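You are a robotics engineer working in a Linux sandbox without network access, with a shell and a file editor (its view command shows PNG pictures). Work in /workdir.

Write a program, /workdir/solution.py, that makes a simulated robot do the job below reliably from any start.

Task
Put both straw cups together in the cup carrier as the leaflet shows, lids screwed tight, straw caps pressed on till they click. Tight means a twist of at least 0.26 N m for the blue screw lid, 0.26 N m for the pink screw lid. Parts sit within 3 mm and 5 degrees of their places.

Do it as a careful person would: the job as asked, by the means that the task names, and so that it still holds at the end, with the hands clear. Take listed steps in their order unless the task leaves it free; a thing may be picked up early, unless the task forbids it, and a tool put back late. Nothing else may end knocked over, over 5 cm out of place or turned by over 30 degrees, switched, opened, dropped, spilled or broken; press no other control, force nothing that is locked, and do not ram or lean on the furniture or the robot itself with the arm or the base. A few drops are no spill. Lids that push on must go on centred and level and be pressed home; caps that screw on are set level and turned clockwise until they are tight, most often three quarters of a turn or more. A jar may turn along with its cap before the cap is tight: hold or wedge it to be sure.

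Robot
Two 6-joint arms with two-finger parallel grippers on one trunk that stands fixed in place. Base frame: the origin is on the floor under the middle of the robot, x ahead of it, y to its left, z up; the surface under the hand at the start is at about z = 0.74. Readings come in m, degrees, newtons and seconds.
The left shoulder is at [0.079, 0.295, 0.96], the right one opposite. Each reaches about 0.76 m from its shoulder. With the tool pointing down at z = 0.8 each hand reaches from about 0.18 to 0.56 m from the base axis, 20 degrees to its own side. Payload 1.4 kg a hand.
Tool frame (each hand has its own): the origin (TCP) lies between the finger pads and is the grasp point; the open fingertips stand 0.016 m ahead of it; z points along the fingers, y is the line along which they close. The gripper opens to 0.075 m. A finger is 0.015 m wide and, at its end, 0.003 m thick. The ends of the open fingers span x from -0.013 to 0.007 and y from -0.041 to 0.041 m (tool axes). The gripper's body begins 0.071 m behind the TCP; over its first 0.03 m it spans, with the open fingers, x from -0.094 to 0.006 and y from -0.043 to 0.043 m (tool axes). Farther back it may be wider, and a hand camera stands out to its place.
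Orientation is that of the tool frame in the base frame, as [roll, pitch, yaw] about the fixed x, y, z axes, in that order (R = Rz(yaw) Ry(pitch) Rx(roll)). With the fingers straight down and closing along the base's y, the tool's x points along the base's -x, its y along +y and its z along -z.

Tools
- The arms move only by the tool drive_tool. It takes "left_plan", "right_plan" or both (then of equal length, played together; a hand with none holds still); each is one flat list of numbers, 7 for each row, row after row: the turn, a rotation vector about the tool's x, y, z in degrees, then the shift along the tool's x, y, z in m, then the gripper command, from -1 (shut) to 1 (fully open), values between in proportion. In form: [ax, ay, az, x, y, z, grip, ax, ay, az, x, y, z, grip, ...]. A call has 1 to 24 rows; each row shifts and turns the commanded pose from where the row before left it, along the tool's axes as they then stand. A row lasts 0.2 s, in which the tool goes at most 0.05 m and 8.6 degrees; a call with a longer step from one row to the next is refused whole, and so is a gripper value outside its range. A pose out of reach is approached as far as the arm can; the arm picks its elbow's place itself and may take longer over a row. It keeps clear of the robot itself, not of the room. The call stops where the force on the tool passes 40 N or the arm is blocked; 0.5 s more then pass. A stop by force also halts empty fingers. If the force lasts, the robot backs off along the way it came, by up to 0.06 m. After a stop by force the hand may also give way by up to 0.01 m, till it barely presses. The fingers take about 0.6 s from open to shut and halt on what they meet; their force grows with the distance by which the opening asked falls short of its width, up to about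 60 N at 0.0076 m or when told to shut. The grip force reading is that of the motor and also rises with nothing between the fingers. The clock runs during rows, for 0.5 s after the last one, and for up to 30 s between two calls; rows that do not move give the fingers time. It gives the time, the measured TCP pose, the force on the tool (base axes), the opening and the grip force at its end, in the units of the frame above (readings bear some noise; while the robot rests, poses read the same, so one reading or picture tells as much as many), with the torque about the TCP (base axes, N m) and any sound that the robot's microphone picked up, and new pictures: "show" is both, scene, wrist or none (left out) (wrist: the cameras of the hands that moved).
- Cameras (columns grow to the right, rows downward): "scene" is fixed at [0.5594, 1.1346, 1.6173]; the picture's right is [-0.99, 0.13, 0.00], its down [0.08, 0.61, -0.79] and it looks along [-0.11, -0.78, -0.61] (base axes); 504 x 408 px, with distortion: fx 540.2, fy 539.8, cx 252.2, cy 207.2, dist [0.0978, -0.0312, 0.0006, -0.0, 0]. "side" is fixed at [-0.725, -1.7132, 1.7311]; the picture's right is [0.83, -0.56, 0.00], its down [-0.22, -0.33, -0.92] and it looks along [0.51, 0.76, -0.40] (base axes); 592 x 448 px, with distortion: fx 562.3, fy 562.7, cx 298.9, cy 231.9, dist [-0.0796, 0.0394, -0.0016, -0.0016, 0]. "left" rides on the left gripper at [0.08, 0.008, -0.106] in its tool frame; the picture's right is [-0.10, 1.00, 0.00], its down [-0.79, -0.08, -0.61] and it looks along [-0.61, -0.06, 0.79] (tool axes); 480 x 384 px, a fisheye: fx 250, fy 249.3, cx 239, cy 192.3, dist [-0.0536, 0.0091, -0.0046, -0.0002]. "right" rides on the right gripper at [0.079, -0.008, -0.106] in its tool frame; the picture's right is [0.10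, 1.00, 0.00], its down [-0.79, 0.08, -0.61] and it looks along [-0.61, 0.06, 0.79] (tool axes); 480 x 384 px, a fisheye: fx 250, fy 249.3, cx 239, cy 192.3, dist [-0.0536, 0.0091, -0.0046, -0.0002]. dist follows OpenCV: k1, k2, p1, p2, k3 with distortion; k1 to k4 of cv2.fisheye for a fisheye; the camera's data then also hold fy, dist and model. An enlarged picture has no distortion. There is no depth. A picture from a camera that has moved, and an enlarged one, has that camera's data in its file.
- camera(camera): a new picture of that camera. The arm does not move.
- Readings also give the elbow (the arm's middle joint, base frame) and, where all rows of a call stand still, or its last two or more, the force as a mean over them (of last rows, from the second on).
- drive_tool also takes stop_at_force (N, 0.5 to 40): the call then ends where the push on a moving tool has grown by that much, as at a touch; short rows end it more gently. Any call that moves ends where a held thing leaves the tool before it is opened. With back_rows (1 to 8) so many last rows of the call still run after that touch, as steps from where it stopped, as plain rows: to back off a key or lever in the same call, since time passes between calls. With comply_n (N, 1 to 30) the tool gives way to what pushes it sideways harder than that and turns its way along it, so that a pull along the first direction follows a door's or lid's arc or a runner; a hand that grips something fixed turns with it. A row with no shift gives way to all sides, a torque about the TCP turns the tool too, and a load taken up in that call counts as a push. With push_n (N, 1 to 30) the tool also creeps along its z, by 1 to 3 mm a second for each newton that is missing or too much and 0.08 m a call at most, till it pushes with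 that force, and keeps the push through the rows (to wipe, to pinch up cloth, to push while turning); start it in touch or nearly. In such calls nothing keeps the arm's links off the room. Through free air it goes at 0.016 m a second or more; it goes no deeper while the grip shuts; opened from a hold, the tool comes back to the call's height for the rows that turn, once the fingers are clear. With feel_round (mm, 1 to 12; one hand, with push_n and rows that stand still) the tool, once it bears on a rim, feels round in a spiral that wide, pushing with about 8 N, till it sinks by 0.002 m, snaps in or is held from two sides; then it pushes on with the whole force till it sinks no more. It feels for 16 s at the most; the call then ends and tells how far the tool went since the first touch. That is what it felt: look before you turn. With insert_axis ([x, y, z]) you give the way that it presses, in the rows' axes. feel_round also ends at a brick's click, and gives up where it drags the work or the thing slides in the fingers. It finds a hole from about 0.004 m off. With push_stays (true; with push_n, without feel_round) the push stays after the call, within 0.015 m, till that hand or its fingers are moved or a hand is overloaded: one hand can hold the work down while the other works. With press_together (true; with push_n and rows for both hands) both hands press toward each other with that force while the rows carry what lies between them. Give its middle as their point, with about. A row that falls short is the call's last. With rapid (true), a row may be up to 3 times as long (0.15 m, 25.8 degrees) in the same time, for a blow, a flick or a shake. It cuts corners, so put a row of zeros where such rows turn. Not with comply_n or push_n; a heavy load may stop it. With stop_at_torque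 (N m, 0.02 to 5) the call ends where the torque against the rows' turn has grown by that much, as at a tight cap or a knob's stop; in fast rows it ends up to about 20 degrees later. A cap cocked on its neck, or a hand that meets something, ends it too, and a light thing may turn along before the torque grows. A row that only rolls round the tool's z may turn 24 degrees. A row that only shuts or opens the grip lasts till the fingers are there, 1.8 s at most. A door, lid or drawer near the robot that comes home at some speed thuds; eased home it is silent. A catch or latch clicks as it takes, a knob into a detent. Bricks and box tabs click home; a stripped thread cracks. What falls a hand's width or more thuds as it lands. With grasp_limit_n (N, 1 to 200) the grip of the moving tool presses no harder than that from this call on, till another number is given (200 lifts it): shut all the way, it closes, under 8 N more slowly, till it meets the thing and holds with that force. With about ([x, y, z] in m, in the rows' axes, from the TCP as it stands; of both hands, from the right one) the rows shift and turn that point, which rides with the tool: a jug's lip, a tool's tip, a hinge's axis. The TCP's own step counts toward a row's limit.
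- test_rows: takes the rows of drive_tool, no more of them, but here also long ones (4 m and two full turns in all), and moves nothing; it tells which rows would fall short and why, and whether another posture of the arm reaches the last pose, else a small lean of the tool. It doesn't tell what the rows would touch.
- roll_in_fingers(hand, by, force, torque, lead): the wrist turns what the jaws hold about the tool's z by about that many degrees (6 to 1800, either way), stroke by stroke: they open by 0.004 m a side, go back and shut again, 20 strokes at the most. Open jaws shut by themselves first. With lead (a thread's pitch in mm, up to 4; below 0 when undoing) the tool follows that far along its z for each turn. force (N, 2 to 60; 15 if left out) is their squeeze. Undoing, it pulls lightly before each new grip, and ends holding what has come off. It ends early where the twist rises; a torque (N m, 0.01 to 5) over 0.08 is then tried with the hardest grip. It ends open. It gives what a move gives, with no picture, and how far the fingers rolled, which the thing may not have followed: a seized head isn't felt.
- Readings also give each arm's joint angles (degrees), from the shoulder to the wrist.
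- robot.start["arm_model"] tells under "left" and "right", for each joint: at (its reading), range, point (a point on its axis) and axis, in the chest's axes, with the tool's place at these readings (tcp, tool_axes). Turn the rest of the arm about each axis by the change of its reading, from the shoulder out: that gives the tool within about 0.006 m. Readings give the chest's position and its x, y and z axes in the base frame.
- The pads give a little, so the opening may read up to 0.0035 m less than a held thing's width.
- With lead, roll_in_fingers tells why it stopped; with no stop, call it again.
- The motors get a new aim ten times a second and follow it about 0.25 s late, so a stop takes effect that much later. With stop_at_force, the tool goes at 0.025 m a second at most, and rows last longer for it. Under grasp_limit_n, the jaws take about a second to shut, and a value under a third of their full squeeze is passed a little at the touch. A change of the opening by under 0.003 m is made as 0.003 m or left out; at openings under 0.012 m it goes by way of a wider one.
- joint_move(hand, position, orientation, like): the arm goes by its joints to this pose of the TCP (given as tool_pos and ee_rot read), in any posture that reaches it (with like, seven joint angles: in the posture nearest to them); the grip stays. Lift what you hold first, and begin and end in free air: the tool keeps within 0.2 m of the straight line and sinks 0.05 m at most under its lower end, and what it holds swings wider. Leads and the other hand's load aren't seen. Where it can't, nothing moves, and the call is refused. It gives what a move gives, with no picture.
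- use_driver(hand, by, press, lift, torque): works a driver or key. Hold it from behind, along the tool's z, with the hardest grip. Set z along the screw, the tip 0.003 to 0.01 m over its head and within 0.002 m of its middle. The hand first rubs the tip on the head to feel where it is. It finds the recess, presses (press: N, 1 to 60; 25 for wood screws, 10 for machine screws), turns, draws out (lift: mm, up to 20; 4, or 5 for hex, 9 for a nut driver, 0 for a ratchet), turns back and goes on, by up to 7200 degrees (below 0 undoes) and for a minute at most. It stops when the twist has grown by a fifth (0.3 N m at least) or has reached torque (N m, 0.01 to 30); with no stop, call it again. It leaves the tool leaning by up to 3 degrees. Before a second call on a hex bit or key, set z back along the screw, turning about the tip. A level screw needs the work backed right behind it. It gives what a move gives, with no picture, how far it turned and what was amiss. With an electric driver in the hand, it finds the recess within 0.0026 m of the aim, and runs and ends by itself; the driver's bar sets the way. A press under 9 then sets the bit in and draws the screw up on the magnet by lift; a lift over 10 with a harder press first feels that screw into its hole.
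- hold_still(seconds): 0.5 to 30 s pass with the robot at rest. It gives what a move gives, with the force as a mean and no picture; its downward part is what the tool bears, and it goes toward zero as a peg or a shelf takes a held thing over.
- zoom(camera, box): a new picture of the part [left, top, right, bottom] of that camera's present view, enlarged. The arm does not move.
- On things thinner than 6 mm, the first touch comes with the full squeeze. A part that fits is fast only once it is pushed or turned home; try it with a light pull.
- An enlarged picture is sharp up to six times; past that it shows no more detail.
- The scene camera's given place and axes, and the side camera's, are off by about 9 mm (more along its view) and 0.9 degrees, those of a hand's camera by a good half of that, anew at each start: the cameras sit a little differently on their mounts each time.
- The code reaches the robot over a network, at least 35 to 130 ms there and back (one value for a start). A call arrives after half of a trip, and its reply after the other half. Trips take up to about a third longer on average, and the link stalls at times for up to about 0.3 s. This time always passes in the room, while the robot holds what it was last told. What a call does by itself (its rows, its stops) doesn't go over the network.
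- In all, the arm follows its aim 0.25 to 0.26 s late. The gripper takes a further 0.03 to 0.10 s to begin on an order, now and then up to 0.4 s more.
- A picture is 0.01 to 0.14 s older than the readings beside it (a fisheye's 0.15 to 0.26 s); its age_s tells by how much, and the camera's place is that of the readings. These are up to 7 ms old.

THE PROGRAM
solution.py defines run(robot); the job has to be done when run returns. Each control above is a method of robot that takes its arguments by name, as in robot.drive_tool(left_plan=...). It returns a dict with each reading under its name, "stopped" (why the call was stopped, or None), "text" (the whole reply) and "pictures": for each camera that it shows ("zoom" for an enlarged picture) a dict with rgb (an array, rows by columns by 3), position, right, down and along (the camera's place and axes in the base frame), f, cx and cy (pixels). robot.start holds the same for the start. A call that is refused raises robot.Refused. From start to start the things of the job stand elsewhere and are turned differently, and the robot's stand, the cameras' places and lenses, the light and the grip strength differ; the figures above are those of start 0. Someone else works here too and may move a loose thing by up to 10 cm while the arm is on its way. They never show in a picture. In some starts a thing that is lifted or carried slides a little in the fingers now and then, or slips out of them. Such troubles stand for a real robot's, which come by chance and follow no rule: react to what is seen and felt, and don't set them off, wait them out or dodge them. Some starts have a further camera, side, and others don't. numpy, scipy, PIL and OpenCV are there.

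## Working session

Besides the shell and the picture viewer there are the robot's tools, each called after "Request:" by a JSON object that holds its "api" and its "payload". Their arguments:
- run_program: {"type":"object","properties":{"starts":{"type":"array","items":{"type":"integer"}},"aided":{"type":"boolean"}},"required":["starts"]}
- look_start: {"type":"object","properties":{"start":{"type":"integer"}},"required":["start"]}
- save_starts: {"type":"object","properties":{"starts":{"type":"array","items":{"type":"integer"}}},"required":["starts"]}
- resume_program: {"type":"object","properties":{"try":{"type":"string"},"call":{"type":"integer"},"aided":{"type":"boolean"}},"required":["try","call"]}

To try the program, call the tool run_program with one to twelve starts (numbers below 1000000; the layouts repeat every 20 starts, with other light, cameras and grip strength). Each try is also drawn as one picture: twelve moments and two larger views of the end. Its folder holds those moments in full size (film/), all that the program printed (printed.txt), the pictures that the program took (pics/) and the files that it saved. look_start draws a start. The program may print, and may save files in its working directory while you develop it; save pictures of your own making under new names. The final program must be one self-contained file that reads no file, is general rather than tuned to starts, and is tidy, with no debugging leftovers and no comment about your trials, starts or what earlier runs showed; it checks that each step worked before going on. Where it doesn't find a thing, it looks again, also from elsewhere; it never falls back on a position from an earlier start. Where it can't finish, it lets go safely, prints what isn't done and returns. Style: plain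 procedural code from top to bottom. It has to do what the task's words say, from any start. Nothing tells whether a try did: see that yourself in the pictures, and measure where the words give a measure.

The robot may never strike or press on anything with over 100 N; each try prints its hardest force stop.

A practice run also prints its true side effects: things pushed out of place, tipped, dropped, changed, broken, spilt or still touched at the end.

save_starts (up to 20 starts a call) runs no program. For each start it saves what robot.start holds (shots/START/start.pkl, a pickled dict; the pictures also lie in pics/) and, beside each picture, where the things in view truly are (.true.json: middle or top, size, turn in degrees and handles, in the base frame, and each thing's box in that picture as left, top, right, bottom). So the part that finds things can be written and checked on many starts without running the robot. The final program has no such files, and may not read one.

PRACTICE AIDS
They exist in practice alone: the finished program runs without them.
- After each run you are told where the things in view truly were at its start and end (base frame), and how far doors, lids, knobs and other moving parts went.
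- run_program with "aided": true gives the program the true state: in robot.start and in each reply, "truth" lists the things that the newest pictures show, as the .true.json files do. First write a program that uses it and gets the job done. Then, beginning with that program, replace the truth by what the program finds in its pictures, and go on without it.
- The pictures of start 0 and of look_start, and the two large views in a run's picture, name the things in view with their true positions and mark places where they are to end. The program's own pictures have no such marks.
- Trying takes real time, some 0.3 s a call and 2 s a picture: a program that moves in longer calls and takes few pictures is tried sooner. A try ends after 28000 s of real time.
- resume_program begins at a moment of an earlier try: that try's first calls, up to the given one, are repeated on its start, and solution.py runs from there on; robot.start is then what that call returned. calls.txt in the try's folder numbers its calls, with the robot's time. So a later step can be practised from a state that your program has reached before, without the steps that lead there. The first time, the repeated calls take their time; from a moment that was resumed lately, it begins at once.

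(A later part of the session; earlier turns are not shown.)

```bash
cd /workdir && cat src/d_look.py src/e_find.py
```

```text
# ---------------------------------------------------------------- keeping the map up to date
# Each thing has a pose with a covariance ("doubt") and may rest "on" another, be "held" by a
# hand or be "lost". A held part's pose in the hand is as uncertain as it is "loose". A part that
# is "home" has only its play, in millimetres.

PLAY = {"bumper": 0.55, "cup": 0.25, "basket": 0.9, "lid": 0.2, "straw": 0.6, "cap": 0.3}


def doubt_of(turn, shift, axes=np.eye(3)):
    """A covariance from spreads in degrees about, and millimetres along, some axes."""
    spread = np.kron(np.eye(2), axes) * np.r_[np.radians(turn), np.array(shift) / 1000]
    return spread @ spread.T


def upright(thing):
    return thing["pose"][1][2, 2] > 0.7


def freedom(thing, shift, turn=0.3):
    """The covariance of a thing that may have slid by so many millimetres on what bears it."""
    kind = thing["kind"]
    lean = 0.8 if kind == "straw" and thing["on"] == "stand" else 0
    if kind in PROFILE and upright(thing):
        turn = 0
    return doubt_of([lean, lean, turn], [shift, shift, 0.1])


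def stack_under(name):
    """The names of a thing and of all that bears it."""
    return [name] + stack_under(things[name]["on"]) if name else []


def lost(name):
    return any(things[other]["lost"] for other in stack_under(name))


def known(hand=None):
    """The things whose place is known; of held ones, only that in this hand."""
    return {name: thing for name, thing in things.items() if not lost(name) and thing["held"] in (None, hand)}


def put(name, pose):
    """Give a thing a new pose; what it bears goes along."""
    change = compose(pose, inverse(things[name]["pose"]))
    if things[name]["kind"] in PROFILE:
        change = pose[0] - things[name]["pose"][0], np.eye(3)
    for other, thing in things.items():
        if name in stack_under(other)[1:]:
            thing["pose"] = compose(change, thing["pose"])
    things[name]["pose"] = pose


def jostled(name, shift=1.5):
    """Allow for a push on all that stands together with a thing."""
    for other, thing in things.items():
        if stack_under(other)[-1] == stack_under(name)[-1]:
            thing["doubt"] = thing["doubt"] + freedom(thing, shift, shift)


def take_view(robot, hand, spots=()):
    """The hand camera's picture once the arm is at rest, with enlargements of spots given as (point, radius)."""
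    arm = arms[hand]
    for _ in range(3):
        pictures = [robot.camera(camera=hand)["pictures"][hand]]
        place, axes = compose(tool_at(hand, arm["q"]), nominal_mount(hand))
        if angle(pictures[0]["along"], axes[:, 2]) < 0.3 and np.linalg.norm(pictures[0]["position"] - place) < 0.0016:
            break
        send(robot, {hand: []})
    camera = compose(true_pose(hand), arm["mount"])
    height, width = pictures[0]["rgb"].shape[:2]
    for point, radius in spots:
        u, v = pixels(pictures[0], camera, point)[0]
        half = np.clip(pictures[0]["f"] * radius / np.linalg.norm(point - camera[0]), 40, 110)
        box = [int(np.clip(value, 0, limit)) for value, limit in
               ((u - half, width), (v - half, height), (u + half, width), (v + half, height))]
        if min(box[2] - box[0], box[3] - box[1]) > 45:
            pictures.append(robot.zoom(camera=hand, box=box)["pictures"]["zoom"])
    return view_of(hand, pictures)


def view_of(hand, pictures):
    arm, other = arms[hand], other_hand(hand)
    body, fingers = arm_spheres(other, joints_for(other, true_pose(other)), arms[other]["gap"])
    spheres = np.vstack([body, fingers]) + [0, 0, 0, 0.004]
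    read = tool_at(hand, arm["q"])
    return dict(hand=hand, posture=posture(hand, arm["q"]), read=read, gap=arm["gap"], raw=pictures, seen=[],
                other=spheres[np.linalg.norm(spheres[:, :3] - read[0], axis=1) < 0.3])


def made_ready(views):
    """Prepare the views' pictures and set their tool poses as expected. Returns those poses' covariance."""
    twists, doubt = errors_at([view["posture"] for view in views])
    for view, twist in zip(views, twists):
        if "pictures" not in view:
            view["pictures"] = [prepare(picture, view["hand"], view["gap"]) for picture in view["raw"]]
        view["mount"] = arms[view["hand"]]["mount"]
        view["tool"] = view["expected"] = twisted(view["read"], twist)
    return doubt + np.kron(np.eye(len(views)), doubt_of([0.25] * 3, [1.2] * 3))


def fix_from(view, doubt, after):
    """What the fit of a single view, with these covariances before and after, tells of the arm's error."""
    information = np.linalg.inv(after[:6, :6]) - np.linalg.inv(doubt)
    surprise = np.linalg.solve(doubt, twist_between(view["expected"], view["tool"]))
    return dict(view["posture"], information=information,
                evidence=information @ twist_between(view["read"], view["tool"]) + surprise)


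def trial_item(view, name, slide=0, turn=0):
    """A copy of a thing to be fitted; a held one may have slid or turned between the fingers."""
    item = dict(things[name], name=name)
    if item["home"] and not item["held"]:
        return dict(item, tied=True, doubt=freedom(item, PLAY[item["kind"]]) + doubt_of([0] * 3, UP * (item["kind"] == "lid")))
    if not item["held"]:
        return dict(item, doubt=item["doubt"] + freedom(item, 0.3, 0.1))
    (p, R), turned, loose = item["in_hand"], about("y", turn), item["loose"]
    item["pose"] = compose(view["tool"], (PINCH * UP + turned @ (p - slide * R[:, 2] - PINCH * UP), turned @ R))
    axis, jaws = item["pose"][1][:, 2], view["tool"][1][:, 1]
    across = block_diag(np.eye(3) - np.outer(axis, axis), np.eye(3))
    item["doubt"] = across @ doubt_of(loose * np.array([0.4, 1.5, 0.4]), loose * np.array([0.6, 0.3, 0.6]), view["tool"][1]) @ across
    if item["kind"] == "bumper":
        item["squeeze"] = np.eye(3) - np.outer(jaws, jaws) * max(0, 1 - view["gap"] / WIDTH["bumper"])
    return item


def find_in_hand(view, name):
    """Try several ways in which a held part may have slipped, and keep the one that fits best."""
    doubt, best, others = made_ready([view]), None, list(known().values())
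    for slide, turn in ((0, 0), (0.005, 0), (0.011, 0), (-0.005, 0), (0, 5), (0, -5), (0, 13), (0, -13), (0, 25), (0, -25)):
        item = trial_item(view, name, slide, turn)
        fit([dict(view)], doubt, [item], 7, others)
        if best is None or merit(item) > merit(best) + 0.08:
            best = item
        if support(best) > 0.75:
            break
    trace("   in hand", name, round(support(best), 2), best["shown"], slide, turn)
    if support(best) > 0.3:
        things[name]["in_hand"] = compose(inverse(view["tool"]), best["pose"])


def find_nearby(view, name, others):
    """Seek a thing a little way from where it was. Returns whether it is there."""
    thing = things[name]
    item = dict(thing, doubt=thing["doubt"] + freedom(thing, 6, 3))
    fit([dict(view, expected=view["tool"])], doubt_of([0.1] * 3, [0.5] * 3), [item], 16, others)
    if support(item) < 0.5 or item["shown"][0] < 20:
        return False
    put(name, item["pose"])
    jostled(name, 2)
    return True


def take_in(view):
    """Correct the map and the arm's errors from a view, and mark as lost what is clearly not where it was."""
    present, held = known(view["hand"]), held_by(view["hand"])
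    blockers = [present.pop("leaflet")] if "leaflet" in present else []
    names = sorted(present, key=lambda name: len(stack_under(name)))
    for name in names:
        if things[name]["home"] and not things[name]["held"]:
            things[name]["pose"] = shifted(seat_of(name), thread_left(name) * UP)
    if held and things[held]["loose"] > 1:
        find_in_hand(view, held)
    missing, widest = {}, 7
    for _ in range(4):
        doubt = made_ready([view])
        items = [trial_item(view, name) for name in names if not set(stack_under(name)) & set(missing)]
        if not items:
            return
        after = fit([view], doubt, items, widest, blockers)
        poor = [item for item in items if item["shown"][0] >= 24 and support(item) < 0.3 and not item.get("tied")]
        if poor and widest == 7 and sum(item["fitting"][0] for item in items) < 0.4 * sum(item["shown"][0] for item in items):
            widest = 16
            continue
        for item in poor:
            if item["held"] or not find_nearby(view, item["name"], blockers + [other for other in items if other is not item]):
                missing[item["name"]] = item
        if not poor:
            break
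    trace("   missing", {name: (item["shown"][0], round(support(item), 2)) for name, item in missing.items()}) if missing else 0
    learn([fix_from(view, doubt, after)])
    for i, item in enumerate(items, 1):
        name, shown = item["name"], item["shown"][0] >= 10 and support(item) >= 0.3
        view["seen"] += [name] * bool(shown)
        if shown and item["held"]:
            things[name].update(pose=item["pose"], in_hand=compose(inverse(view["tool"]), item["pose"]), loose=0.05)
        elif shown or "carrier" in stack_under(name) and (item.get("tied") or not item["on"]):
            put(name, item["pose"])
            things[name]["doubt"] = after[6 * i:6 * i + 6, 6 * i:6 * i + 6]
    for name, item in missing.items():
        if view["seen"] and item["shown"][0] >= 40 and support(item) < 0.17 and not item["on"] and not item["held"]:
            things[name]["lost"] = True


def look(robot, hand, *spots):
    """Take a view into the map. Returns the names of the things that are seen where they were."""
    view = take_view(robot, hand, spots)
    take_in(view)
    return view["seen"]
# ---------------------------------------------------------------- finding things

WANTED = {"carrier": ("carrier", "white"), "stand": ("stand", "wood"), "leaflet": ("leaflet", "white"),
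          **{f"{colour} {kind}": (kind, "white" if kind == "basket" else colour) for colour in COLOURS for kind in PROFILE}}
BASE = {f"{colour} {kind}": f"{colour} {base}" if base else "carrier" for colour in COLOURS
        for kind, base in zip(PROFILE, (None, "bumper", "cup", "cup", "lid", "straw"))}
WORK_AREA = (np.array([0.18, -0.64]), np.array([0.85, 0.64]))
LYING_LEAN = {"basket": 3.7, "straw": 1.4}
LEAFLET_LEAN = 60
STRAW_HOLE = np.array([0.03, 0, 0.005])
# Where the left hand first looks from, the right one opposite: x, y, z, tip outward, turn.
SURVEY = [(0.34, 0.39, 0.975, 0, 0), (0.48, 0.37, 0.99, 15, 0), (0.47, 0.14, 0.99, 15, 0),
          (0.35, 0.13, 0.98, 0, 0), (0.36, 0.17, 0.95, 10, -75)]
SEARCH_SPOTS = [np.array([x, y, TABLE]) for x in (0.28, 0.46, 0.64) for y in (-0.5, -0.25, 0, 0.25, 0.5)]


def resting(kind, spot, heading=0, tip=0):
    """The pose of a round part on the table, tipped by 0, 90 or 180 degrees toward a heading."""
    radii, heights = np.transpose(PROFILE[kind]) / 1000
    R = about("z", heading) @ about("y", tip - (tip == 90) * LYING_LEAN.get(kind, 0))
    lowest = (heights * R[2, 2] - radii * np.hypot(*R[:2, 2])).min()
    return np.array([*(spot[:2] - R[:2, 2] * heights[-1] / 2), TABLE - lowest]), R


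def patches(view, colour, height):
    """The patches of a colour as they would lie at a height: middle, area and heading of each."""
    picture, camera = view["pictures"][0], compose(view["tool"], view["mount"])
    if colour not in picture:
        tone = tones(picture["image"])[..., CHANNEL[colour]]
        if colour == "white":
            tone = cv2.morphologyEx(tone, cv2.MORPH_TOPHAT, np.ones((13, 13)))
        picture[colour] = []
        for level in (0.35, 0.6, 0.9):
            mask = cv2.morphologyEx(((tone > level) & picture["free"]).view(np.uint8), cv2.MORPH_CLOSE, np.ones((5, 5)))
            outlines = cv2.findContours(mask, cv2.RETR_LIST, cv2.CHAIN_APPROX_SIMPLE)[0]
            picture[colour] += [outline[:, 0] for outline in outlines if cv2.contourArea(outline) > 20]
    for outline in picture[colour]:
        points = on_level(picture, camera, outline, TABLE + height)[:, :2]
        m = cv2.moments(cv2.convexHull(1000 * points.astype(np.float32)))
        spot = np.array([m["m10"], m["m01"]]) / max(m["m00"], 1) / 1000
        slant = np.linalg.norm(spot - camera[0][:2]) / (camera[0][2] - TABLE - height)
        if slant < 1.6 and (spot > WORK_AREA[0]).all() and (spot < WORK_AREA[1]).all():
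            yield spot, m["m00"], np.degrees(np.arctan2(2 * m["mu11"], m["mu20"] - m["mu02"])) / 2, slant


def guesses(view, kind, colour, tips):
    """Poses that a thing may have, going by the patches of colour in a view."""
    if kind == "carrier":
        for label, side in zip(COLOURS, (-1, 1)):
            for spot, area, heading, _ in patches(view, label, CARRIER[2] / 1000):
                for R in (about("z", heading), about("z", heading + 180)) if 300 < area < 1000 else ():
                    yield np.r_[spot, TABLE] - R @ [side * POCKET[0] / 1000, np.mean(LABEL[1:]) / 1000, 0], R
    elif kind == "leaflet":
        R = about("z", -90) @ about("x", LEAFLET_LEAN)
        for label, across in zip(COLOURS, LEAFLET_DISC):
            disc = R @ [across / 1000, LEAFLET_DISC[2] / 1000, 0]
            for spot, area, _, _ in patches(view, label, disc[2]):
                if 1000 < area < 5000 and spot[0] > 0.55:
                    yield np.r_[spot - disc[:2], TABLE], R
    elif kind == "stand":
        for spot, area, heading, _ in patches(view, colour, STAND[2] / 2000):
            if 5000 < area < 18000:
                R = about("z", heading)
                yield np.r_[spot, TABLE], R @ about("z", 180 * (R[:, 0] @ things["stand"]["pose"][1][:, 0] < 0))
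    else:
        width, length = 2 * max(PROFILE[kind])[0], PROFILE[kind][-1][1]
        for tip in tips:
            for spot, area, heading, slant in patches(view, colour, (width if tip == 90 else length) / 2000):
                if tip == 90 and 0.4 < area / (width * length * np.hypot(1, slant)) < 1.7:
                    for turn in range(0, 360, 180 if length > 1.5 * width else 60):
                        yield resting(kind, spot, heading + turn, tip)
                elif tip != 90 and kind != "straw" and 0.45 < area / (0.79 * width ** 2 + width * length * slant) < 1.5:
                    yield resting(kind, spot, 0, tip)
        for spot, area, _, _ in patches(view, colour, length / 1000) if kind in ("cup", "basket") and 0 in tips else ():
            if 0.3 < area / (0.79 * width ** 2) < 1.4:
                yield resting(kind, spot)


def perches(name):
    """What a part may rest on other than the table, and its poses there."""
    kind, base = things[name]["kind"], BASE.get(name)
    if kind == "straw" and not lost("stand"):
        for side in (-1, 1):
            yield "stand", (compose(things["stand"]["pose"], (STRAW_HOLE * [side, 1, 1], np.eye(3)))[0], np.eye(3))
    if "in_hand" in things[name] and not lost(base):
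        for lift in (0, ENTRY[kind] / 2, ENTRY[kind]):
            yield base, shifted(seat_of(name), lift * UP)


def overlaps(item):
    """Whether an item on the table stands where a known thing does."""
    spot = np.r_[middle(item), 0.004][None]
    return not item["on"] and any(distances(spot, boxes_of({name: thing})).min() < 0 for name, thing in known().items())


def search(views, name, tips=(0,)):
    """Fit a thing wherever the views suggest it. Returns the fitted items that hold up."""
    made_ready(views)
    (kind, colour), tried, found = WANTED[name], [], []
    axis, others = 2 if kind in PROFILE else 0, list(known(views[0]["hand"]).values())
    for on, pose in [*perches(name), *((None, pose) for view in views for pose in guesses(view, kind, colour, tips))]:
        item = dict(kind=kind, colour=colour, pose=pose, on=on, pivot=PROFILE[kind][-1][1] / 2000 if axis else 0)
        if overlaps(item) or not on and any(np.linalg.norm(pose[0] - p) < 0.012 and angle(pose[1][:, axis], R[:, axis]) < 25
                                            for p, R in tried):
            continue
        item["doubt"] = freedom(item, 1.5 if on else 12, 20) + (on == BASE.get(name, "")) * doubt_of([4, 4, 0], [2, 2, 4])
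        near = sorted(views, key=lambda view: -in_sight(view, item))
        tried.append(pose)
        for count in (1, 4)[:len(views)]:
            item.update(pose=pose, views=[dict(view) for view in near[:count]])
            fit(item["views"], made_ready(item["views"]), [item], 5 if on == "stand" else 12, others)
            if support(item) < 0.3 or overlaps(item):
                break
        else:
            found.append(dict(item, name=name))
        tried.append(item["pose"])
    return found


def in_sight(view, thing):
    """A measure of how well a view shows a thing."""
    camera, picture = compose(view["tool"], view["mount"]), view["pictures"][0]
    points = edges_of(thing, camera[0])[0][::4]
    u, v = np.clip(pixels(picture, camera, points), 0, np.array(picture["free"].shape[::-1]) - 1).astype(int).T
    clear = picture["free"][v, u] & ~hidden(points, camera[0], known().values())
    return clear.sum() / max(1, len(clear)) / np.linalg.norm(middle(thing) - camera[0])


def merit(item):
    """How well an item fits; those on the neighbouring tables count for less."""
    return item["fitting"].sum() / (item["shown"].sum() + 40) - 4 * max(0, abs(item["pose"][0][1]) - 0.57)


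def anchor(views):
    """Find the carrier with each hand, which ties both to one map. Returns whether that worked."""
    best = []
    for hand in HANDS:
        found = [item for view in views if view["hand"] == hand for item in search([view], "carrier")]
        best.append(max(found, key=merit, default=None))
        if best[-1] is None or merit(best[-1]) < 0.45:
            return False
    things["carrier"].update(pose=best[0]["pose"], lost=False, doubt=freedom(best[0], 0.1, 0.1))
    for item in best:
        view = item["views"][0]
        tool = compose(things["carrier"]["pose"], compose(inverse(item["pose"]), view["tool"]))
        doubt = made_ready([view])
        view["tool"] = tool
        learn([fix_from(view, doubt, fit([view], doubt, [dict(things["carrier"])], 5))])
    return True


def refit(views, widest):
    """Fit all known things and the views together, and learn the arms' errors anew from that."""
    made_ready(views)
    for view in views:
        view["expected"] = view["read"]
    postures, present = [view["posture"] for view in views], known().values()
    items = [dict(thing, doubt=freedom(thing, 40, 10)) for thing in present]
    doubt = covariance(postures, postures)
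    information = np.linalg.inv(fit(views, doubt, items, widest))
    information[:len(doubt), :len(doubt)] -= np.linalg.inv(doubt + 1e-12 * np.eye(len(doubt)))
    blocks = [information[i:i + 6, i:i + 6] for i in range(0, len(information), 6)]
    errors.clear()
    learn([dict(view["posture"], information=block, evidence=block @ twist_between(view["read"], view["tool"]))
           for view, block in zip(views, blocks)])
    for thing, item, block in zip(present, items, blocks[len(views):]):
        thing.update(pose=item["pose"], doubt=np.linalg.inv(block) + freedom(thing, 1, 0.5))


def identify(views, names, tips=None):
    """Put into the map those of some lost things that the views show, the surest first."""
    found = []
    for name in names:
        found += search(views, name, tips or ((90,) if things[name]["kind"] == "cap" else (0,)))
    for item in sorted(found, key=lambda item: -merit(item) - 0.06 * (upright(item) and item["kind"] != "cap")):
        name = item["name"]
        trace("   cand", name, item["on"], item["pose"][0], item["pose"][1][:, 2], round(merit(item), 2), item["shown"])
        if things[name]["lost"] and merit(item) > 0.4 and not overlaps(item):
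            put(name, item["pose"])
            things[name].update(on=item["on"], lost=False, home=False, sought=False, pivot=0, doubt=freedom(item, 3, 5))
            jostled(name)


def survey(robot):
    """Look over the table with both hands and make the map."""
    for name, (kind, colour) in WANTED.items():
        things[name] = dict(kind=kind, colour=colour, pose=(np.array([0.45, 0, 0]), np.eye(3)), doubt=np.zeros((6, 6)),
                            on=None, held=None, lost=True, home=False, turned=0)
    views = [view_of(hand, [robot.start["pictures"][hand]]) for hand in HANDS]
    for offset in (0, -0.03, 0.02):
        for x, y, z, tip, turn in SURVEY:
            goals = {hand: (np.array([x + offset, y * SIDE[hand], z + abs(offset)]),
                            about("z", turn * SIDE[hand]) @ about("y", -tip) @ FINGERS_DOWN) for hand in HANDS}
            move_freely(robot, {hand: dense([arms[hand]["q"], joints_for(hand, goals[hand])]) for hand in HANDS}, still=2)
            views += [take_view(robot, hand) for hand in HANDS]
        for hand in HANDS:
            calibrate_camera(hand, [view["raw"][0] for view in views if view["hand"] == hand], WIDE_OPEN)
        if anchor(views):
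            break
    else:
        raise Trouble("the carrier is nowhere to be seen")
    refit(views, 12)
    for kinds in (("leaflet", "stand", "cup", "bumper", "lid"), ("leaflet", "stand", *PROFILE)):
        identify(views, [name for name, thing in things.items() if thing["lost"] and thing["kind"] in kinds])
        refit(views, 7)


def outlook(spot):
    """The hand and the tool pose that give the best close view of a spot."""
    options, others = [], [thing for thing in known().values() if np.linalg.norm(middle(thing) - spot) > 0.01]
    for hand in [hand for hand in HANDS if held_by(hand)] or HANDS:
        world, load, out = obstacles(hand), load_spheres(hand), spot - arm_base(hand)
        for tip, turn, height in product((0, 15, 30, 45), (0, -35, 35, -80, 80), (0.17, 0.24, 0.31)):
            R = about("z", np.degrees(np.arctan2(out[1], out[0])) + turn) @ about("y", -tip) @ FINGERS_DOWN
            sight, behind = R @ about("y", -13)[:, 2], R @ arms[hand]["mount"][0]
            eye = spot + sight * (TABLE + height + behind[2] - spot[2]) / sight[2]
            cost, joints = joint_strain(hand, [(eye - behind, R)])
            if cost < np.inf and clearance(hand, joints[0], arms[hand]["gap"], world, load=load) > 0.025:
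                cost += 40 * np.linalg.norm(eye - spot) + 6 * hidden(spot[None], eye, others)[0]
                options.append((cost + abs(joints[0] - arms[hand]["q"]).max() / 60, hand, (eye - behind, R)))
    return min(options, key=lambda option: option[0], default=(0, None, None))[1:]


def find(robot, name):
    """Look for a thing, first where it was and then all over the table, until a close view shows it."""
    thing = things[name]
    spots = sorted(SEARCH_SPOTS, key=lambda spot: np.linalg.norm(spot - middle(thing)))
    if middle(thing)[2] > TABLE:
        spots.insert(0, middle(thing))
    for _ in range(len(spots)):
        spot = spots.pop(0)
        hand, pose = outlook(spot)
        if hand:
            park(robot, other_hand(hand))
            travel(robot, hand, pose)
            thing["lost"] = True
            view = take_view(robot, hand, [(spot, EXTENT[thing["kind"]] + 0.025)])
            take_in(view)
            identify([view], [name], (0, 90, 180))
        if not thing["lost"]:
            if np.linalg.norm(middle(thing) - spot) < 0.02:
                return
            spots.insert(0, middle(thing))
    raise Trouble(f"the {name} is nowhere to be seen")
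```

```bash
cd /workdir && cat src/f_plan.py src/h_job.py
```

```text
# ---------------------------------------------------------------- choosing grips
# A part is pinched across its axis at some height, a little ahead of the TCP. Tilt is the angle
# between the fingers and that axis, spin the turn about it. A lying cap that can't be reached so
# is pinched askew, and laid down elsewhere.

Grip = namedtuple("Grip", "hand height tilt skew", defaults=[0])

PINCH = 0.009
PINCH_HEIGHT = {"bumper": 0.025, "cup": 0.066, "basket": 0.075, "lid": 0.012, "straw": 0.1262, "cap": 0.011}
WIDTH = {"bumper": 0.059, "cup": 0.052, "basket": 0.047, "lid": 0.058, "straw": 0.008, "cap": 0.018}
# How high a part's foot sits over that of the part it goes on, and how far above that it meets the opening.
SEAT = {"bumper": 0.005, "cup": 0.004, "basket": 0.0244, "lid": 0.082, "straw": -0.054, "cap": 0.1145}
ENTRY = {"bumper": 0.0116, "cup": 0.028, "basket": 0.0696, "lid": 0.0215, "straw": 0.084, "cap": 0.0155}
HOVER = 0.04
# A cup is held at these heights from its lid's foot, by a hand that comes down from higher up.
HOLD_HEIGHTS = (-0.039, -0.031, -0.023, -0.017)
HOLD_TILTS = (-75, -67, -60, -52, -45, -38)
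HOLD_HOVER = 0.075
SHORT_STROKE = 20
TILTS = range(-180, 180, 5)
SKEW_COST = {0: 0, 90: 3, 30: 8, 60: 8, 120: 8, 150: 8}


def point_on(pose, height):
    return pose[0] + height * pose[1][:, 2]


def seat_of(name):
    """The pose that a part has when it is home on its base."""
    kind, (p, R) = things[name]["kind"], things[BASE[name]]["pose"]
    if kind == "bumper":
        across = POCKET[0] * (-1 if things[name]["colour"] == "blue" else 1)
        p = p + R @ [across / 1000, POCKET[1] / 1000, 0]
    return p + SEAT[kind] * UP, np.eye(3)


def way_out(kind, base):
    """How far a part must be lifted to be clear of what it rests on."""
    return ENTRY[kind] + 0.015 if base not in (None, "stand") else 0.05 if base else 0.03


def axis_frame(R):
    """A round part's orientation with a spin that depends on its axis alone."""
    if R[2, 2] > 0.7:
        return swing(UP, R[:, 2])
    if R[2, 2] < -0.7:
        return swing(-UP, R[:, 2]) @ about("y", 180)
    return about("z", np.degrees(np.arctan2(R[1, 2], R[0, 2]))) @ about("y", angle(R[:, 2], UP))


def grasp_pose(pose, grip, spin):
    """The tool pose for a grip on a part, with the fingertips kept off the table."""
    R = about("z", grip.skew) @ axis_frame(pose[1]) @ about("z", spin) @ about("y", -grip.tilt) @ FINGERS_DOWN
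    p = point_on(pose, grip.height) - PINCH * R[:, 2]
    return p + max(0, TABLE + 0.001 - p[2] - 0.0155 * R[2, 2] + 0.006 * abs(R[2, 0])) * UP, R


def opening(kind, skew=0):
    return min(WIDE_OPEN, WIDTH[kind] + (0.027 if skew else 0.018))


def joint_strain(hand, poses):
    """The joints for some tool poses, and what speaks against them; infinite where they can't be had."""
    joints, room = [], 90
    for pose in poses:
        joints.append(joints_for(hand, pose))
        room = min(room, joint_room(joints[-1]))
        if room < 3:
            return np.inf, joints
    return max(0, 14 - room) ** 2 / 25 + (joints[0][4] / 45) ** 2 + (joints[0][5] / 100) ** 2, joints


def crowding(hand, joints, gap, world, touching):
    free = 1000 * min(clearance(hand, q, gap, world, touching) for q in joints)
    return max(0, 24 - free) ** 2 / 40 if free > 3 else np.inf


def grips_at(name, pose, base, grips):
    """For each of the grips that can hold a part at a pose on a base, and over it: the least cost and its spin."""
    kind, touching, best = things[name]["kind"], [name] + stack_under(base), {}
    others = [thing for other, thing in known().items() if other not in touching]
    worlds = {hand: obstacles(hand, [name]) for hand in HANDS}
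    lifts = np.array([0, 1, 0.5]) * max(HOVER, way_out(kind, base))
    watched = point_on(pose, ENTRY[kind] if base else PINCH_HEIGHT[kind])
    for grip in grips:
        hand, options = grip.hand, []
        for spin in range(-180, 180, 15 if abs(pose[1][2, 2]) > 0.7 else 180):
            tool = grasp_pose(pose, grip, spin)
            if tool[1][2, 2] < 0.4:
                options.append((*joint_strain(hand, [shifted(tool, lift * UP) for lift in lifts]), spin, tool))
        for cost, joints, spin, tool in sorted(options, key=lambda option: option[0]):
            if cost >= best.get(grip, [np.inf])[0]:
                break
            if joints[0][2] < 60:
                cost += max(0, 44 - true_joints(hand, tool)[2]) ** 2 / 12
            eye = compose(shifted(tool, lifts[1] * UP), arms[hand]["mount"])[0]
            cost += crowding(hand, joints, opening(kind, grip.skew), worlds[hand], touching)
            cost += 6 * hidden(watched[None], eye, others)[0] + ((angle(tool[1][:, 2], -UP) - 10) / 35) ** 2
            if cost < best.get(grip, [np.inf])[0]:
                best[grip] = cost, spin
    return best


def best_transfer(here, there):
    """The cost of the cheapest grip that serves at two places, and that grip; infinite if there is none."""
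    return min([(here[grip][0] + there[grip][0] + SKEW_COST[grip.skew], grip) for grip in here if grip in there],
               default=(np.inf, None))


def free_spots(name):
    """Roomy places on the table within easy reach, the best first."""
    world = obstacles("left", [name])
    spots = np.array([(x, y) for x in np.arange(0.27, 0.6, 0.025) for y in np.arange(-0.45, 0.46, 0.025)])
    room = np.array([distances(np.array([[*spot, TABLE + 0.01, 0], [*spot, TABLE + 0.09, 0]]), world).min() for spot in spots])
    near = np.linalg.norm(spots - things[name]["pose"][0][:2], axis=1)
    merit = np.minimum(room, 0.11) - 0.15 * np.hypot(spots[:, 0] - 0.38, 0.5 * spots[:, 1]) - 0.05 * near
    chosen = []
    for i in np.argsort(-merit):
        if room[i] > 0.03 + max(WIDTH[things[name]["kind"]], PROFILE[things[name]["kind"]][-1][1] / 1000) / 2:
            if all(np.linalg.norm(spots[i] - other) > 0.09 for other in chosen):
                chosen.append(spots[i])
    return chosen[:8]


def plan_move(name):
    """The grip and spin with which to pick a part, and where to lay it down first if that grip can't take it home."""
    part = things[name]
    kind, pose = part["kind"], part["pose"]
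    height = PINCH_HEIGHT[kind]
    if pose[1][2, 2] < -0.7:
        height = min(height, PROFILE[kind][-1][1] / 1000 - 0.018)
    grips = [Grip(hand, height, tilt) for hand in HANDS for tilt in TILTS]
    here, home = grips_at(name, pose, part["on"], grips), grips_at(name, seat_of(name), BASE[name], grips)
    (cost, grip), relay = best_transfer(here, home), None
    if cost > 12:
        if kind == "cap" and abs(pose[1][2, 2]) < 0.7:
            here.update(grips_at(name, pose, part["on"], [g._replace(skew=skew) for g in grips for skew in SKEW_COST if skew]))
        grips = sorted(here, key=lambda g: here[g][0] + SKEW_COST[g.skew])[:25] + list(home)
        rests = [] if upright(part) else [(heading, 90) for heading in range(0, 360, 30)]
        rests += [(0, 0)] * (kind not in ("straw", "cap"))
        for spot in free_spots(name):
            for rest in rests:
                place = resting(kind, spot, *rest)
                there = grips_at(name, place, None, set(grips))
                first, candidate = best_transfer(here, there)
                total = first + 6 + min(40, best_transfer(there, home)[0])
                if total < cost:
                    cost, grip, relay = total, candidate, place
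            if relay and cost < 14 + here[grip][0] + SKEW_COST[grip.skew]:
                break
    if cost == np.inf:
        raise Trouble("no hand can move it")
    trace("plan", name, round(cost, 1), grip, here[grip][1], relay and relay[0])
    return grip, here[grip][1], relay


def stations(name, grips, hover):
    """Where a hand can come down on a lid or its cup: for each grip and spin, the room, the strain and the arm's spheres."""
    hand, found = grips[0].hand, {}
    world, touching = obstacles(hand), [f"{things[name]['colour']} {kind}" for kind in ("bumper", "cup", "basket", "lid")]
    for grip, spin in product(grips, range(0, 360, 10)):
        tool = grasp_pose(things[name]["pose"], grip, spin)
        cost, joints = joint_strain(hand, [shifted(tool, lift * UP) for lift in (0, hover / 2, hover)])
        if cost < np.inf and joint_room(joints[0]) > 4:
            room = min(clearance(hand, q, WIDE_OPEN, world, touching) for q in joints)
            if room > 0.002:
                shapes = [arm_spheres(hand, q, WIDE_OPEN) for q in joints[::2]]
                found[grip, spin] = room, cost, np.array([np.vstack([body[4:], fingers[::3]]) for body, fingers in shapes])
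    return found


def plan_stroke(name):
    """The grip for a long stroke that turns a lid, and its first and last spin."""
    options = []
    for grip in (Grip(hand, PINCH_HEIGHT["lid"], tilt) for hand in HANDS for tilt in range(0, 50, 10)):
        free, length = stations(name, [grip], HOVER), 0
        for spin in range(720, 0, -10):
            room, cost, _ = free.get((grip, spin % 360), (0, 0, None))
            length = length + 10 if room > 0.01 and cost < 5 else 0
            options.append((min(length, 200) - abs(grip.tilt - 10) + length / 100, grip, spin + length - 10, spin))
    _, grip, first, last = max(options)
    if first - last < 30:
        raise Trouble("no hand can turn it")
    return grip, first, last


def plan_tightening(name):
    """The grips and spins for one hand to hold a cup from the side and for the other to give its lid a short stroke."""
    options = []
    for holder in HANDS:
        holds = stations(name, [Grip(holder, *way) for way in product(HOLD_HEIGHTS, HOLD_TILTS)], HOLD_HOVER)
        turns = stations(name, [Grip(other_hand(holder), PINCH_HEIGHT["lid"], tilt) for tilt in range(-45, 70, 10)], HOVER)
        spheres = np.reshape([turn[2] for turn in turns.values()], (-1, 4))
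        for hold, (room, cost, own) in holds.items() if turns else ():
            gaps = spacing(spheres, own[0]).reshape(len(turns), -1).min(1)
            rooms = {turn: min(room, gap, turns[turn][0], 0.02) for turn, gap in zip(turns, gaps) if gap > 0.002}
            for grip, spin in rooms:
                least = min(rooms.get((grip, (spin - back) % 360), 0) for back in range(0, SHORT_STROKE + 1, 10))
                strain = cost + turns[grip, spin][1] + abs(grip.tilt - 15) / 15
                options += [(least - strain / 3000, least, *hold, grip, spin)] if least else []
    trace("tightening", max(options, default=None))
    if not options:
        raise Trouble("there is no room for both hands")
    return max(options)[2:]


# ---------------------------------------------------------------- the job

def recover(robot, name):
    """After a trouble, free the fingers unless they carry the part, and take the hands up."""
    part = things[name]
    if part["held"] and not part["on"]:
        lift_out(robot, name)
        check_hold(robot, name)
        return
    if part["held"]:
        let_go(robot, name, opening(part["kind"]))
    heights = {hand: true_pose(hand)[0][2] - TABLE for hand in HANDS}
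    low = sorted((hand for hand in HANDS if heights[hand] < 0.21), key=heights.get)
    for hand in low[::-1]:
        set_gap(robot, hand, max(arms[hand]["gap"], opening(part["kind"])))
        rise(robot, hand, max(0.04, 0.13 - heights[hand]))
        if hand != low[0]:
            park(robot, hand)


def advance(robot, name, stuck):
    """Do the next thing that a part needs. Returns whether it needs nothing more."""
    part = things[name]
    for other in (stack_under(BASE[name]) + stack_under(name))[::-1]:
        if things[other]["lost"] or other == name and not part["held"] and not upright(part):
            find(robot, other)
    if part["held"]:
        (put_aside if stuck else insert)(robot, name)
        return False
    for other, thing in things.items():
        if thing["lost"] and not thing.get("sought") and other != "leaflet":
            thing["sought"] = True
            find(robot, other)
    part["home"] = settled(name)
    if not part["home"]:
        grip, spin, relay = plan_move(name)
        pick(robot, name, grip, spin)
        heard.clear()
        if relay:
            set_down(robot, name, [relay])
        else:
            insert(robot, name)
    elif part["kind"] == "lid" and part["turned"] < FREE_TURNING:
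        screw(robot, name)
    elif part["kind"] == "lid" and not part.get("tight"):
        tighten(robot, name)
    elif part["kind"] == "cap" and not snapped():
        click(robot, name)
    else:
        return True
    return False


def assemble(robot, name):
    """Get a part home and fastened, starting afresh after each trouble. Returns whether that worked."""
    troubles = 0
    for _ in range(14):
        try:
            if troubles:
                recover(robot, name)
            done, troubles = advance(robot, name, troubles >= 3), 0
            trace("STATE", name, done)
            if done:
                return True
        except (Trouble, robot.Refused, np.linalg.LinAlgError) as trouble:
            print(f"{name}: {trouble}")
            troubles += 1
    with suppress(Trouble, robot.Refused):
        recover(robot, name)
        if things[name]["held"]:
            put_aside(robot, name)
    with suppress(Trouble, robot.Refused):
        if things[name]["held"]:
            things[name]["lost"] = True
            let_go(robot, name, WIDE_OPEN)
    return False


def run(robot):
    for hand in HANDS:
        q = joints_read(robot.start, hand)
        arms[hand] = dict(q=q, aim=q + SAG, lag=np.zeros(6), travel=np.zeros(6), gap=WIDE_OPEN, grip=1.0,
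                          mount=nominal_mount(hand))
    undone = [f"{colour} {kind}" for kind in PROFILE for colour in COLOURS]
    try:
        survey(robot)
        trace("STATE", "surveyed")
        for name in list(undone):
            if (BASE[name] == "carrier" or things[BASE[name]].get("home")) and assemble(robot, name):
                undone.remove(name)
        for hand in HANDS:
            park(robot, hand)
    except (Trouble, robot.Refused) as trouble:
        print(trouble)
    print("Not done: " + ", ".join(undone) if undone else "Both cups are together.")
```

```bash
cd /workdir && cat src/g_skills.py
```

```text
# ---------------------------------------------------------------- picking and setting

BUMPER_SQUEEZED = 0.051
GRIP_FORCE = {"cup": 30, "basket": 25, "lid": 40, "straw": 35, "cap": 30}
TOLERANCE = {"bumper": 0.001, "cup": 0.001, "basket": 0.001, "lid": 0.0008, "straw": 0.0006, "cap": 0.0006}
# How far over its seat a part may come to rest before it is let go or fastened.
PROUD = {"bumper": 0, "cup": 0, "basket": 0.004, "lid": 0.0055, "straw": 0, "cap": 0.001}
# Where to aim, in millimetres across and along the jaws, as one try follows another.
AIMS = [(0, 0), (0, 0), (1, 0), (-1, 0), (0, 1), (0, -1), (2, 0), (-2, 0)]


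def pinch_point(tool):
    return tool[0] + PINCH * tool[1][:, 2]


def close_up(name, point):
    return point, WIDTH[things[name]["kind"]] / 2 + 0.018


def reach(robot, hand, goal):
    """Move to a pose through free air, and again while the readings say that it was missed."""
    for within in (0.0016, 0.0016, 0.0018, 0.0022, 0.0026, 0.003):
        if np.linalg.norm(pinch_point(true_pose(hand)) - pinch_point(goal)) < within:
            return
        move(robot, hand, goal)
    if np.linalg.norm(pinch_point(true_pose(hand)) - pinch_point(goal)) > 0.008:
        raise Trouble(f"the {hand} hand does not get there")


def expect(robot, name, hand, *spots):
    """Look at a part that stands somewhere."""
    if name not in look(robot, hand, *spots):
        things[name]["lost"] = True
        raise Trouble("it is not where it was")


def holding(hand, kind):
    return kind == "bumper" or arms[hand]["gap"] > WIDTH[kind] - 0.0055


def pinch(robot, name, grip, force):
    """Shut the fingers on a part, which then rides with the hand."""
    part, hand = things[name], grip.hand
    if part["kind"] == "bumper":
        set_gap(robot, hand, BUMPER_SQUEEZED)
    else:
        shut(robot, hand, force)
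    if not holding(hand, part["kind"]):
        part["lost"] = True
        raise Trouble("the fingers missed it")
    p, R = compose(inverse(true_pose(hand)), part["pose"])
    part.update(held=hand, grip=grip, in_hand=(p - point_on((p, R), grip.height) * [0, 1, 0], R), pivot=grip.height, loose=3)


def let_go(robot, name, gap):
    part = things[name]
    hand = part["held"]
    part.update(held=None, pivot=0, doubt=freedom(part, 2, 8))
    jostled(name)
    set_gap(robot, hand, gap)


def approach(robot, name, grip, spin, hover=HOVER):
    """Bring the open fingers round a part. The other hand makes room, unless it holds something."""
    hand = grip.hand

    def over(height):
        return shifted(grasp_pose(things[name]["pose"], grip, spin), height * UP)

    if arms[other_hand(hand)]["grip"] > -1:
        park(robot, other_hand(hand))
    arms[hand]["grip"] = 2 * opening(things[name]["kind"], grip.skew) / WIDE_OPEN - 1
    travel(robot, hand, over(hover))
    expect(robot, name, hand, (pinch_point(over(0)), 0.05))
    if np.linalg.norm((true_pose(hand)[0] - over(0)[0])[:2]) > 0.004:
        move(robot, hand, over(hover - 0.008))
    move(robot, hand, over(0.002))
    expect(robot, name, hand)
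    reach(robot, hand, over(0))


def check_hold(robot, name, *spots):
    """Look at a held part and make sure that it is still there. Returns the names of the things seen."""
    part = things[name]
    hand, kind = part["held"], part["kind"]
    if kind == "straw" and part["loose"] > 0.5:
        spots += ((point_on(held_pose(name), 0.11), 0.025),)
    seen = look(robot, hand, *spots) if holding(hand, kind) else []
    if name not in seen and part["loose"] < 1 and holding(hand, kind):
        part["loose"] = 3
        seen = look(robot, hand, *spots)
    if not holding(hand, kind) or kind == "bumper" and name not in seen:
        part.update(pose=resting(kind, pinch_point(true_pose(hand))), lost=True)
        let_go(robot, name, opening(kind))
        raise Trouble("it has slipped out of the fingers")
    return seen


def held_pose(name):
    return compose(true_pose(things[name]["held"]), things[name]["in_hand"])


def pick(robot, name, grip, spin):
    """Grip a part and lift it clear."""
    part = things[name]
    approach(robot, name, grip, spin)
    pinch(robot, name, grip, GRIP_FORCE.get(part["kind"]))
    jostled(name)
    lift = way_out(part["kind"], part["on"])
    part.update(on=None, turned=0)
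    move(robot, grip.hand, shifted(true_pose(grip.hand), lift * UP), 0.07)
    check_hold(robot, name, close_up(name, held_pose(name)[0]))


def tool_for(name, pose, like):
    """The tool pose, turned much like another, that puts a held part at a pose."""
    p, R = things[name]["in_hand"]
    turned = swing(like[1] @ R[:, 2], pose[1][:, 2]) @ like[1]
    return pose[0] - turned @ p, turned


def withdraw(robot, name):
    """Let go of a part, take the fingers up and see how it has come to rest."""
    part = things[name]
    hand, height = part["held"], PINCH_HEIGHT[part["kind"]]
    let_go(robot, name, max(arms[hand]["gap"], WIDTH[part["kind"]]) + 0.014)
    rise(robot, hand, 0.035)
    if part["on"]:
        part.update(pivot=height, doubt=doubt_of([2, 2, 0], [2, 2, 2]))
    expect(robot, name, hand, close_up(name, point_on(part["pose"], height)))


def set_down(robot, name, places):
    """Leave a held part on the table, at the first of some poses that the hand can reach."""
    part = things[name]
    hand, grip = part["held"], part["grip"]
    for pose in places:
        for _, spin in grips_at(name, pose, None, [grip]).values():
            travel(robot, hand, shifted(grasp_pose(pose, grip, spin), 0.025 * UP))
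            check_hold(robot, name)
            follow(robot, {hand: line(hand, shifted(grasp_pose(pose, grip, spin), -0.001 * UP))}, 0.04)
            part["pose"] = pose
            withdraw(robot, name)
            return
    raise Trouble("there is no place to set it down")


def put_aside(robot, name):
    """Leave a held part at any free place, standing if it can stand."""
    kind, spots = things[name]["kind"], free_spots(name)
    rests = [(heading, 90) for heading in range(0, 360, 30)]
    rests.insert(len(rests) * (kind == "straw"), (0, 0))
    set_down(robot, name, (resting(kind, spot, *rest) for rest in rests for spot in spots))


def landing(name, aim):
    """Where a held part's foot lands beside a point if the shoulder alone lowers it, and its height over it.

    Also how a degree of each joint changes these three, and the foot's shift for each metre of height.
    """
    hand, foot = things[name]["held"], held_pose(name)[0]
    points, axes, _ = chain(hand, joints_for(hand, true_pose(hand)))
    moves = np.radians(np.cross(axes, foot - points))
    arc = moves[1] / moves[1, 2]
    along_arc = np.eye(3) - np.outer(arc * [1, 1, 0], UP)
    return along_arc @ (foot - aim), moves @ along_arc.T, arc


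def nudge(robot, hand, offset, effects):
    """Cancel a small offset with the one or two joints that can do so most exactly."""
    options = []
    for joints in [*combinations((0, 2, 3, 4, 5), 1), *combinations((0, 2, 3, 4, 5), 2)]:
        turns, lever = np.zeros(6), effects[list(joints), :2]
        turns[list(joints)] = np.linalg.solve(lever @ lever.T + 0.0004 ** 2 * np.eye(len(joints)), -lever @ offset[:2])
        after = offset + turns @ effects
        slop = (turns != 0) * np.where(turns * arms[hand]["lag"] > 0, 0.04, 0.1) * np.linalg.norm(effects[:, :2], axis=1)
        spoilt = np.r_[after[:2], slop, 0.0003 * turns, max(0, abs(after[2] - 0.0045) - 0.002)]
        options.append((spoilt @ spoilt, turns))
    turns = min(options, key=lambda option: option[0])[1]
    trace("   nudge", 1000 * offset, turns)
    turn_joints(robot, hand, turns)
    arms[hand]["aim"] = arms[hand]["q"] + arms[hand]["lag"] + SAG


def watch_mouth(robot, name):
    """Look at a held part and at the opening that it is to enter. Returns where that is."""
    rim = ENTRY[things[name]["kind"]]
    seen = check_hold(robot, name, close_up(name, point_on(seat_of(name), rim)))
    if lost(BASE[name]) or not set(seen) & set(stack_under(BASE[name])):
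        things["carrier"]["lost"] = True
        raise Trouble("its place is not where it was")
    return point_on(seat_of(name), rim)


def align(robot, name, like, bias):
    """Bring a held part just over its opening, looking at both until they line up."""
    hand, kind = things[name]["held"], things[name]["kind"]
    for _ in range(5):
        aim = watch_mouth(robot, name) + bias
        offset, _, arc = landing(name, aim)
        miss, lean = np.hypot(*offset[:2]), angle(held_pose(name)[1][:, 2], UP)
        trace("align", name, 1000 * offset, round(lean, 1), "in hand", 1000 * things[name]["in_hand"][0])
        if miss > 0.045:
            raise Trouble("its place has moved")
        if miss > 0.004 or lean > 2.5 or not 0.001 < offset[2] < 0.008:
            over = tool_for(name, (aim + 0.0045 * arc, np.eye(3)), like)
            if miss > 0.005 or lean > 4:
                move(robot, hand, shifted(over, 0.007 * UP))
            move(robot, hand, over, 0.05)
        elif miss < TOLERANCE[kind]:
            return
        for _ in range(3):
            offset, effects, _ = landing(name, aim)
            if np.hypot(*offset[:2]) < 0.6 * TOLERANCE[kind]:
                break
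            nudge(robot, hand, offset, effects)


def enter(robot, name, like):
    """Lower a lined-up part into its opening and on to its seat. Returns whether it got there."""
    part = things[name]
    hand, kind = part["held"], part["kind"]
    mouth = point_on(seat_of(name), ENTRY[kind])
    for most in (0.016, 0.004):
        offset, effects, _ = landing(name, mouth)
        if offset[2] > -0.0045:
            turn_joints(robot, hand, np.eye(6)[1] * -min(0.006 + offset[2], most) / effects[1, 2])
    for depth, least in ((0.006, 0.0015), (0.016, 0.008))[:1 + (ENTRY[kind] > 0.025)]:
        if depth > 0.006:
            follow(robot, {hand: line(hand, tool_for(name, (mouth - depth * UP, np.eye(3)), like))}, 0.04)
        part["loose"] = 0.7
        jostled(BASE[name], 0.7)
        mouth = watch_mouth(robot, name)
        miss = held_pose(name)[0] - mouth
        trace("entering", name, 1000 * miss, arms[hand]["force"])
        if miss[2] > -least or np.hypot(*miss[:2]) > 0.005:
            return False
    for slack in (0.003, 0.006):
        follow(robot, {hand: line(hand, tool_for(name, shifted(seat_of(name), -0.001 * UP), like))}, 0.06)
        trace("down", name, 1000 * (held_pose(name)[0] - seat_of(name)[0]), arms[hand]["force"])
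        if (held_pose(name)[0] - seat_of(name)[0])[2] < PROUD[kind] + slack:
            return True
    return False


def lift_out(robot, name):
    """Take a held part up till it is clear of its opening."""
    part = things[name]
    above = held_pose(name)[0] - seat_of(name)[0]
    lift = way_out(part["kind"], BASE[name]) - above[2] if np.hypot(*above[:2]) < 0.05 else 0
    rise(robot, part["held"], max(lift, 0.012))
    part["loose"] = 3
    jostled(BASE[name])


def insert(robot, name):
    """Carry a held part to its opening, put it in and let go."""
    part, seat = things[name], seat_of(name)
    axis = part["in_hand"][1][:, 2]
    grip = part["grip"]._replace(tilt=np.degrees(np.arctan2(-axis[0], -axis[2])))
    ways = {} if grip.skew else grips_at(name, seat, BASE[name], [grip])
    if not ways:
        raise Trouble("this grip does not reach its place")
    like = grasp_pose(seat, grip, ways[grip][1])
    peek = -0.03 * like[1][:, 2] * [1, 1, 0] * (part["kind"] == "cap")
    travel(robot, part["held"], tool_for(name, shifted(seat, way_out(part["kind"], BASE[name]) * UP + peek), like))
    part["loose"] = 3
    jaws = unit(like[1][:, 1] * [1, 1, 0])
    for across, along in AIMS:
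        align(robot, name, like, (across * np.cross(UP, jaws) + along * jaws) / 1000)
        if enter(robot, name, like):
            part.update(pose=shifted(seat_of(name), thread_left(name) * UP), on=BASE[name])
            withdraw(robot, name)
            return
        lift_out(robot, name)
    raise Trouble("it does not go in")


def settled(name):
    """Whether a part rests on its seat. If so, the map takes the part's height and axis from that."""
    part, seat = things[name], seat_of(name)[0]
    kind, height = part["kind"], PINCH_HEIGHT[part["kind"]]
    miss, lean = point_on(part["pose"], height) - seat - height * UP, angle(part["pose"][1][:, 2], UP)
    if part["on"] == BASE[name]:  # dev
        trace("settled?", name, 1000 * miss, round(lean, 1))
    astray = np.hypot(*miss[:2]) > (0.008 if kind == "lid" else 0.004)
    amiss = astray or abs(miss[2] - PROUD[kind] / 2) > PROUD[kind] / 2 + 0.004 or lean > 5
    if part["on"] != BASE[name] or amiss and not part.get("turned"):
        return False
    miss[2] = thread_left(name)
    part.update(pose=(seat + miss, np.eye(3)), pivot=0, doubt=freedom(part, 1))
    return True


# ---------------------------------------------------------------- fastening
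# A lid is run down its thread with one hand; once it is snug, the cup turns along. Then the other
# hand holds the cup. The twist that is read holds the wrist's friction too, so twice the least is asked.

TIGHT = 0.26
THREAD_TURN = 455
THREAD_HEIGHT = 0.0045
FREE_TURNING = 560


def thread_left(name):
    """How far a lid has yet to sink on its thread."""
    part = things[name]
    return (part["kind"] == "lid") * THREAD_HEIGHT * max(0, 1 - part.get("turned", 0) / THREAD_TURN)


def arc(name, grip, first, last):
    """The path along which a grip turns round a lid."""
    spins = np.linspace(first, last, 2 + int(abs(last - first) / 3))
    return {grip.hand: [joints_for(grip.hand, grasp_pose(things[name]["pose"], grip, spin)) for spin in spins]}


def regrip(robot, name, grip, spin, first):
    """Let go of a lid and take the fingers back to where a stroke begins."""
    let_go(robot, name, WIDE_OPEN)
    move_freely(robot, arc(name, grip, spin, first))
    expect(robot, name, grip.hand)
    reach(robot, grip.hand, grasp_pose(things[name]["pose"], grip, first))


def screw(robot, name):
    """Turn a lid clockwise in long strokes, pressing the cup down so that it stays."""
    lid = things[name]
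    grip, first, last = plan_stroke(name)
    trace("screw", grip, first, last)
    approach(robot, name, grip, first)
    while True:
        pinch(robot, name, grip, 60)
        last = max(last, first - 20 - FREE_TURNING + lid["turned"])
        follow(robot, arc(name, grip, first, last), force=14)
        trace("   turned", arms[grip.hand]["force"], arms[grip.hand]["torque"])
        lid["turned"] += first - last
        lid["pose"] = np.r_[lid["pose"][0][:2], seat_of(name)[0][2] + thread_left(name)], np.eye(3)
        unload(robot, grip.hand)
        trace("stroke", lid["turned"], lid["pose"][0])
        if lid["turned"] >= FREE_TURNING:
            break
        regrip(robot, name, grip, last, first)
    withdraw(robot, name)


def wring(robot, poses, twist):
    """Command the holding and the turning hand to their poses, each set ahead by its side of a twist."""
    aims = {}
    for (hand, pose), side in zip(poses.items(), (-1, 1)):
        q = true_joints(hand, pose)
        aims[hand] = np.linspace(arms[hand]["aim"], q + SAG + deflection(hand, q, 0, side * twist), 3)[1:]
        arms[hand]["lag"] = np.zeros(6)
    send(robot, aims)


def tighten(robot, name):
    """Hold a cup with one hand and turn its lid with the other, step by step, until it is tight."""
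    lid = things[name]
    hold, side, grip, first = plan_tightening(name)
    holder, hand = hold.hand, grip.hand
    approach(robot, name, hold, side, HOLD_HOVER)
    shut(robot, holder, 35)
    jostled(name)
    if not holding(holder, "cup"):
        raise Trouble("the fingers missed its cup")
    approach(robot, name, grip, first)
    for _ in range(15):
        pinch(robot, name, grip, 60)
        fixed, (p, R), axis, twist = true_pose(holder), true_pose(hand), lid["pose"][0], 0
        for turn in np.arange(3, SHORT_STROKE + 4, 2.5):
            wring(robot, {holder: fixed, hand: (axis + about("z", -turn) @ (p - axis), about("z", -turn) @ R)}, twist)
            twist = max(0, arms[hand]["torque"][2])
            trace("   wring", turn, arms[hand]["force"], arms[hand]["torque"], arms[holder]["force"], arms[holder]["torque"], arms[hand]["gap"], arms[holder]["gap"], 1000 * (true_pose(holder)[0] - fixed[0]), 1000 * (true_pose(hand)[0] - p))
            if twist > 2 * TIGHT:
                lid["tight"] = True
                break
        wring(robot, {holder: fixed, hand: true_pose(hand)}, 0)
        trace("stroke", turn, twist)
        if lid.get("tight"):
            break
        regrip(robot, name, grip, first - turn, first)
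    withdraw(robot, name)
    park(robot, hand)
    set_gap(robot, holder, WIDE_OPEN)
    rise(robot, holder, HOLD_HOVER)


def click(robot, name):
    """Take a cap anew from above and press it down, ever harder, until it is heard to snap on."""
    cap = things[name]
    ways = grips_at(name, cap["pose"], cap["on"], [Grip(hand, 0.013, tilt) for hand in HANDS for tilt in range(-20, 60, 5)])
    if not ways:
        raise Trouble("no hand can press it")
    grip = min(ways, key=lambda grip: ways[grip][0] + abs(grip.tilt - 5) / 5)
    hand = grip.hand
    trace("click", grip, ways[grip])
    approach(robot, name, grip, ways[grip][1])
    pinch(robot, name, grip, 50)
    pose = true_pose(hand)
    for force in (12, 20, 28, 34, 39):
        press(robot, hand, force, pose)
        trace("   press", force, arms[hand]["force"])
        if snapped() or arms[hand]["force"][2] > 34:
            break
    unload(robot, hand, pose)
    withdraw(robot, name)


def snapped():
    return any("snap" in sound or "click" in sound for sound in heard)
```

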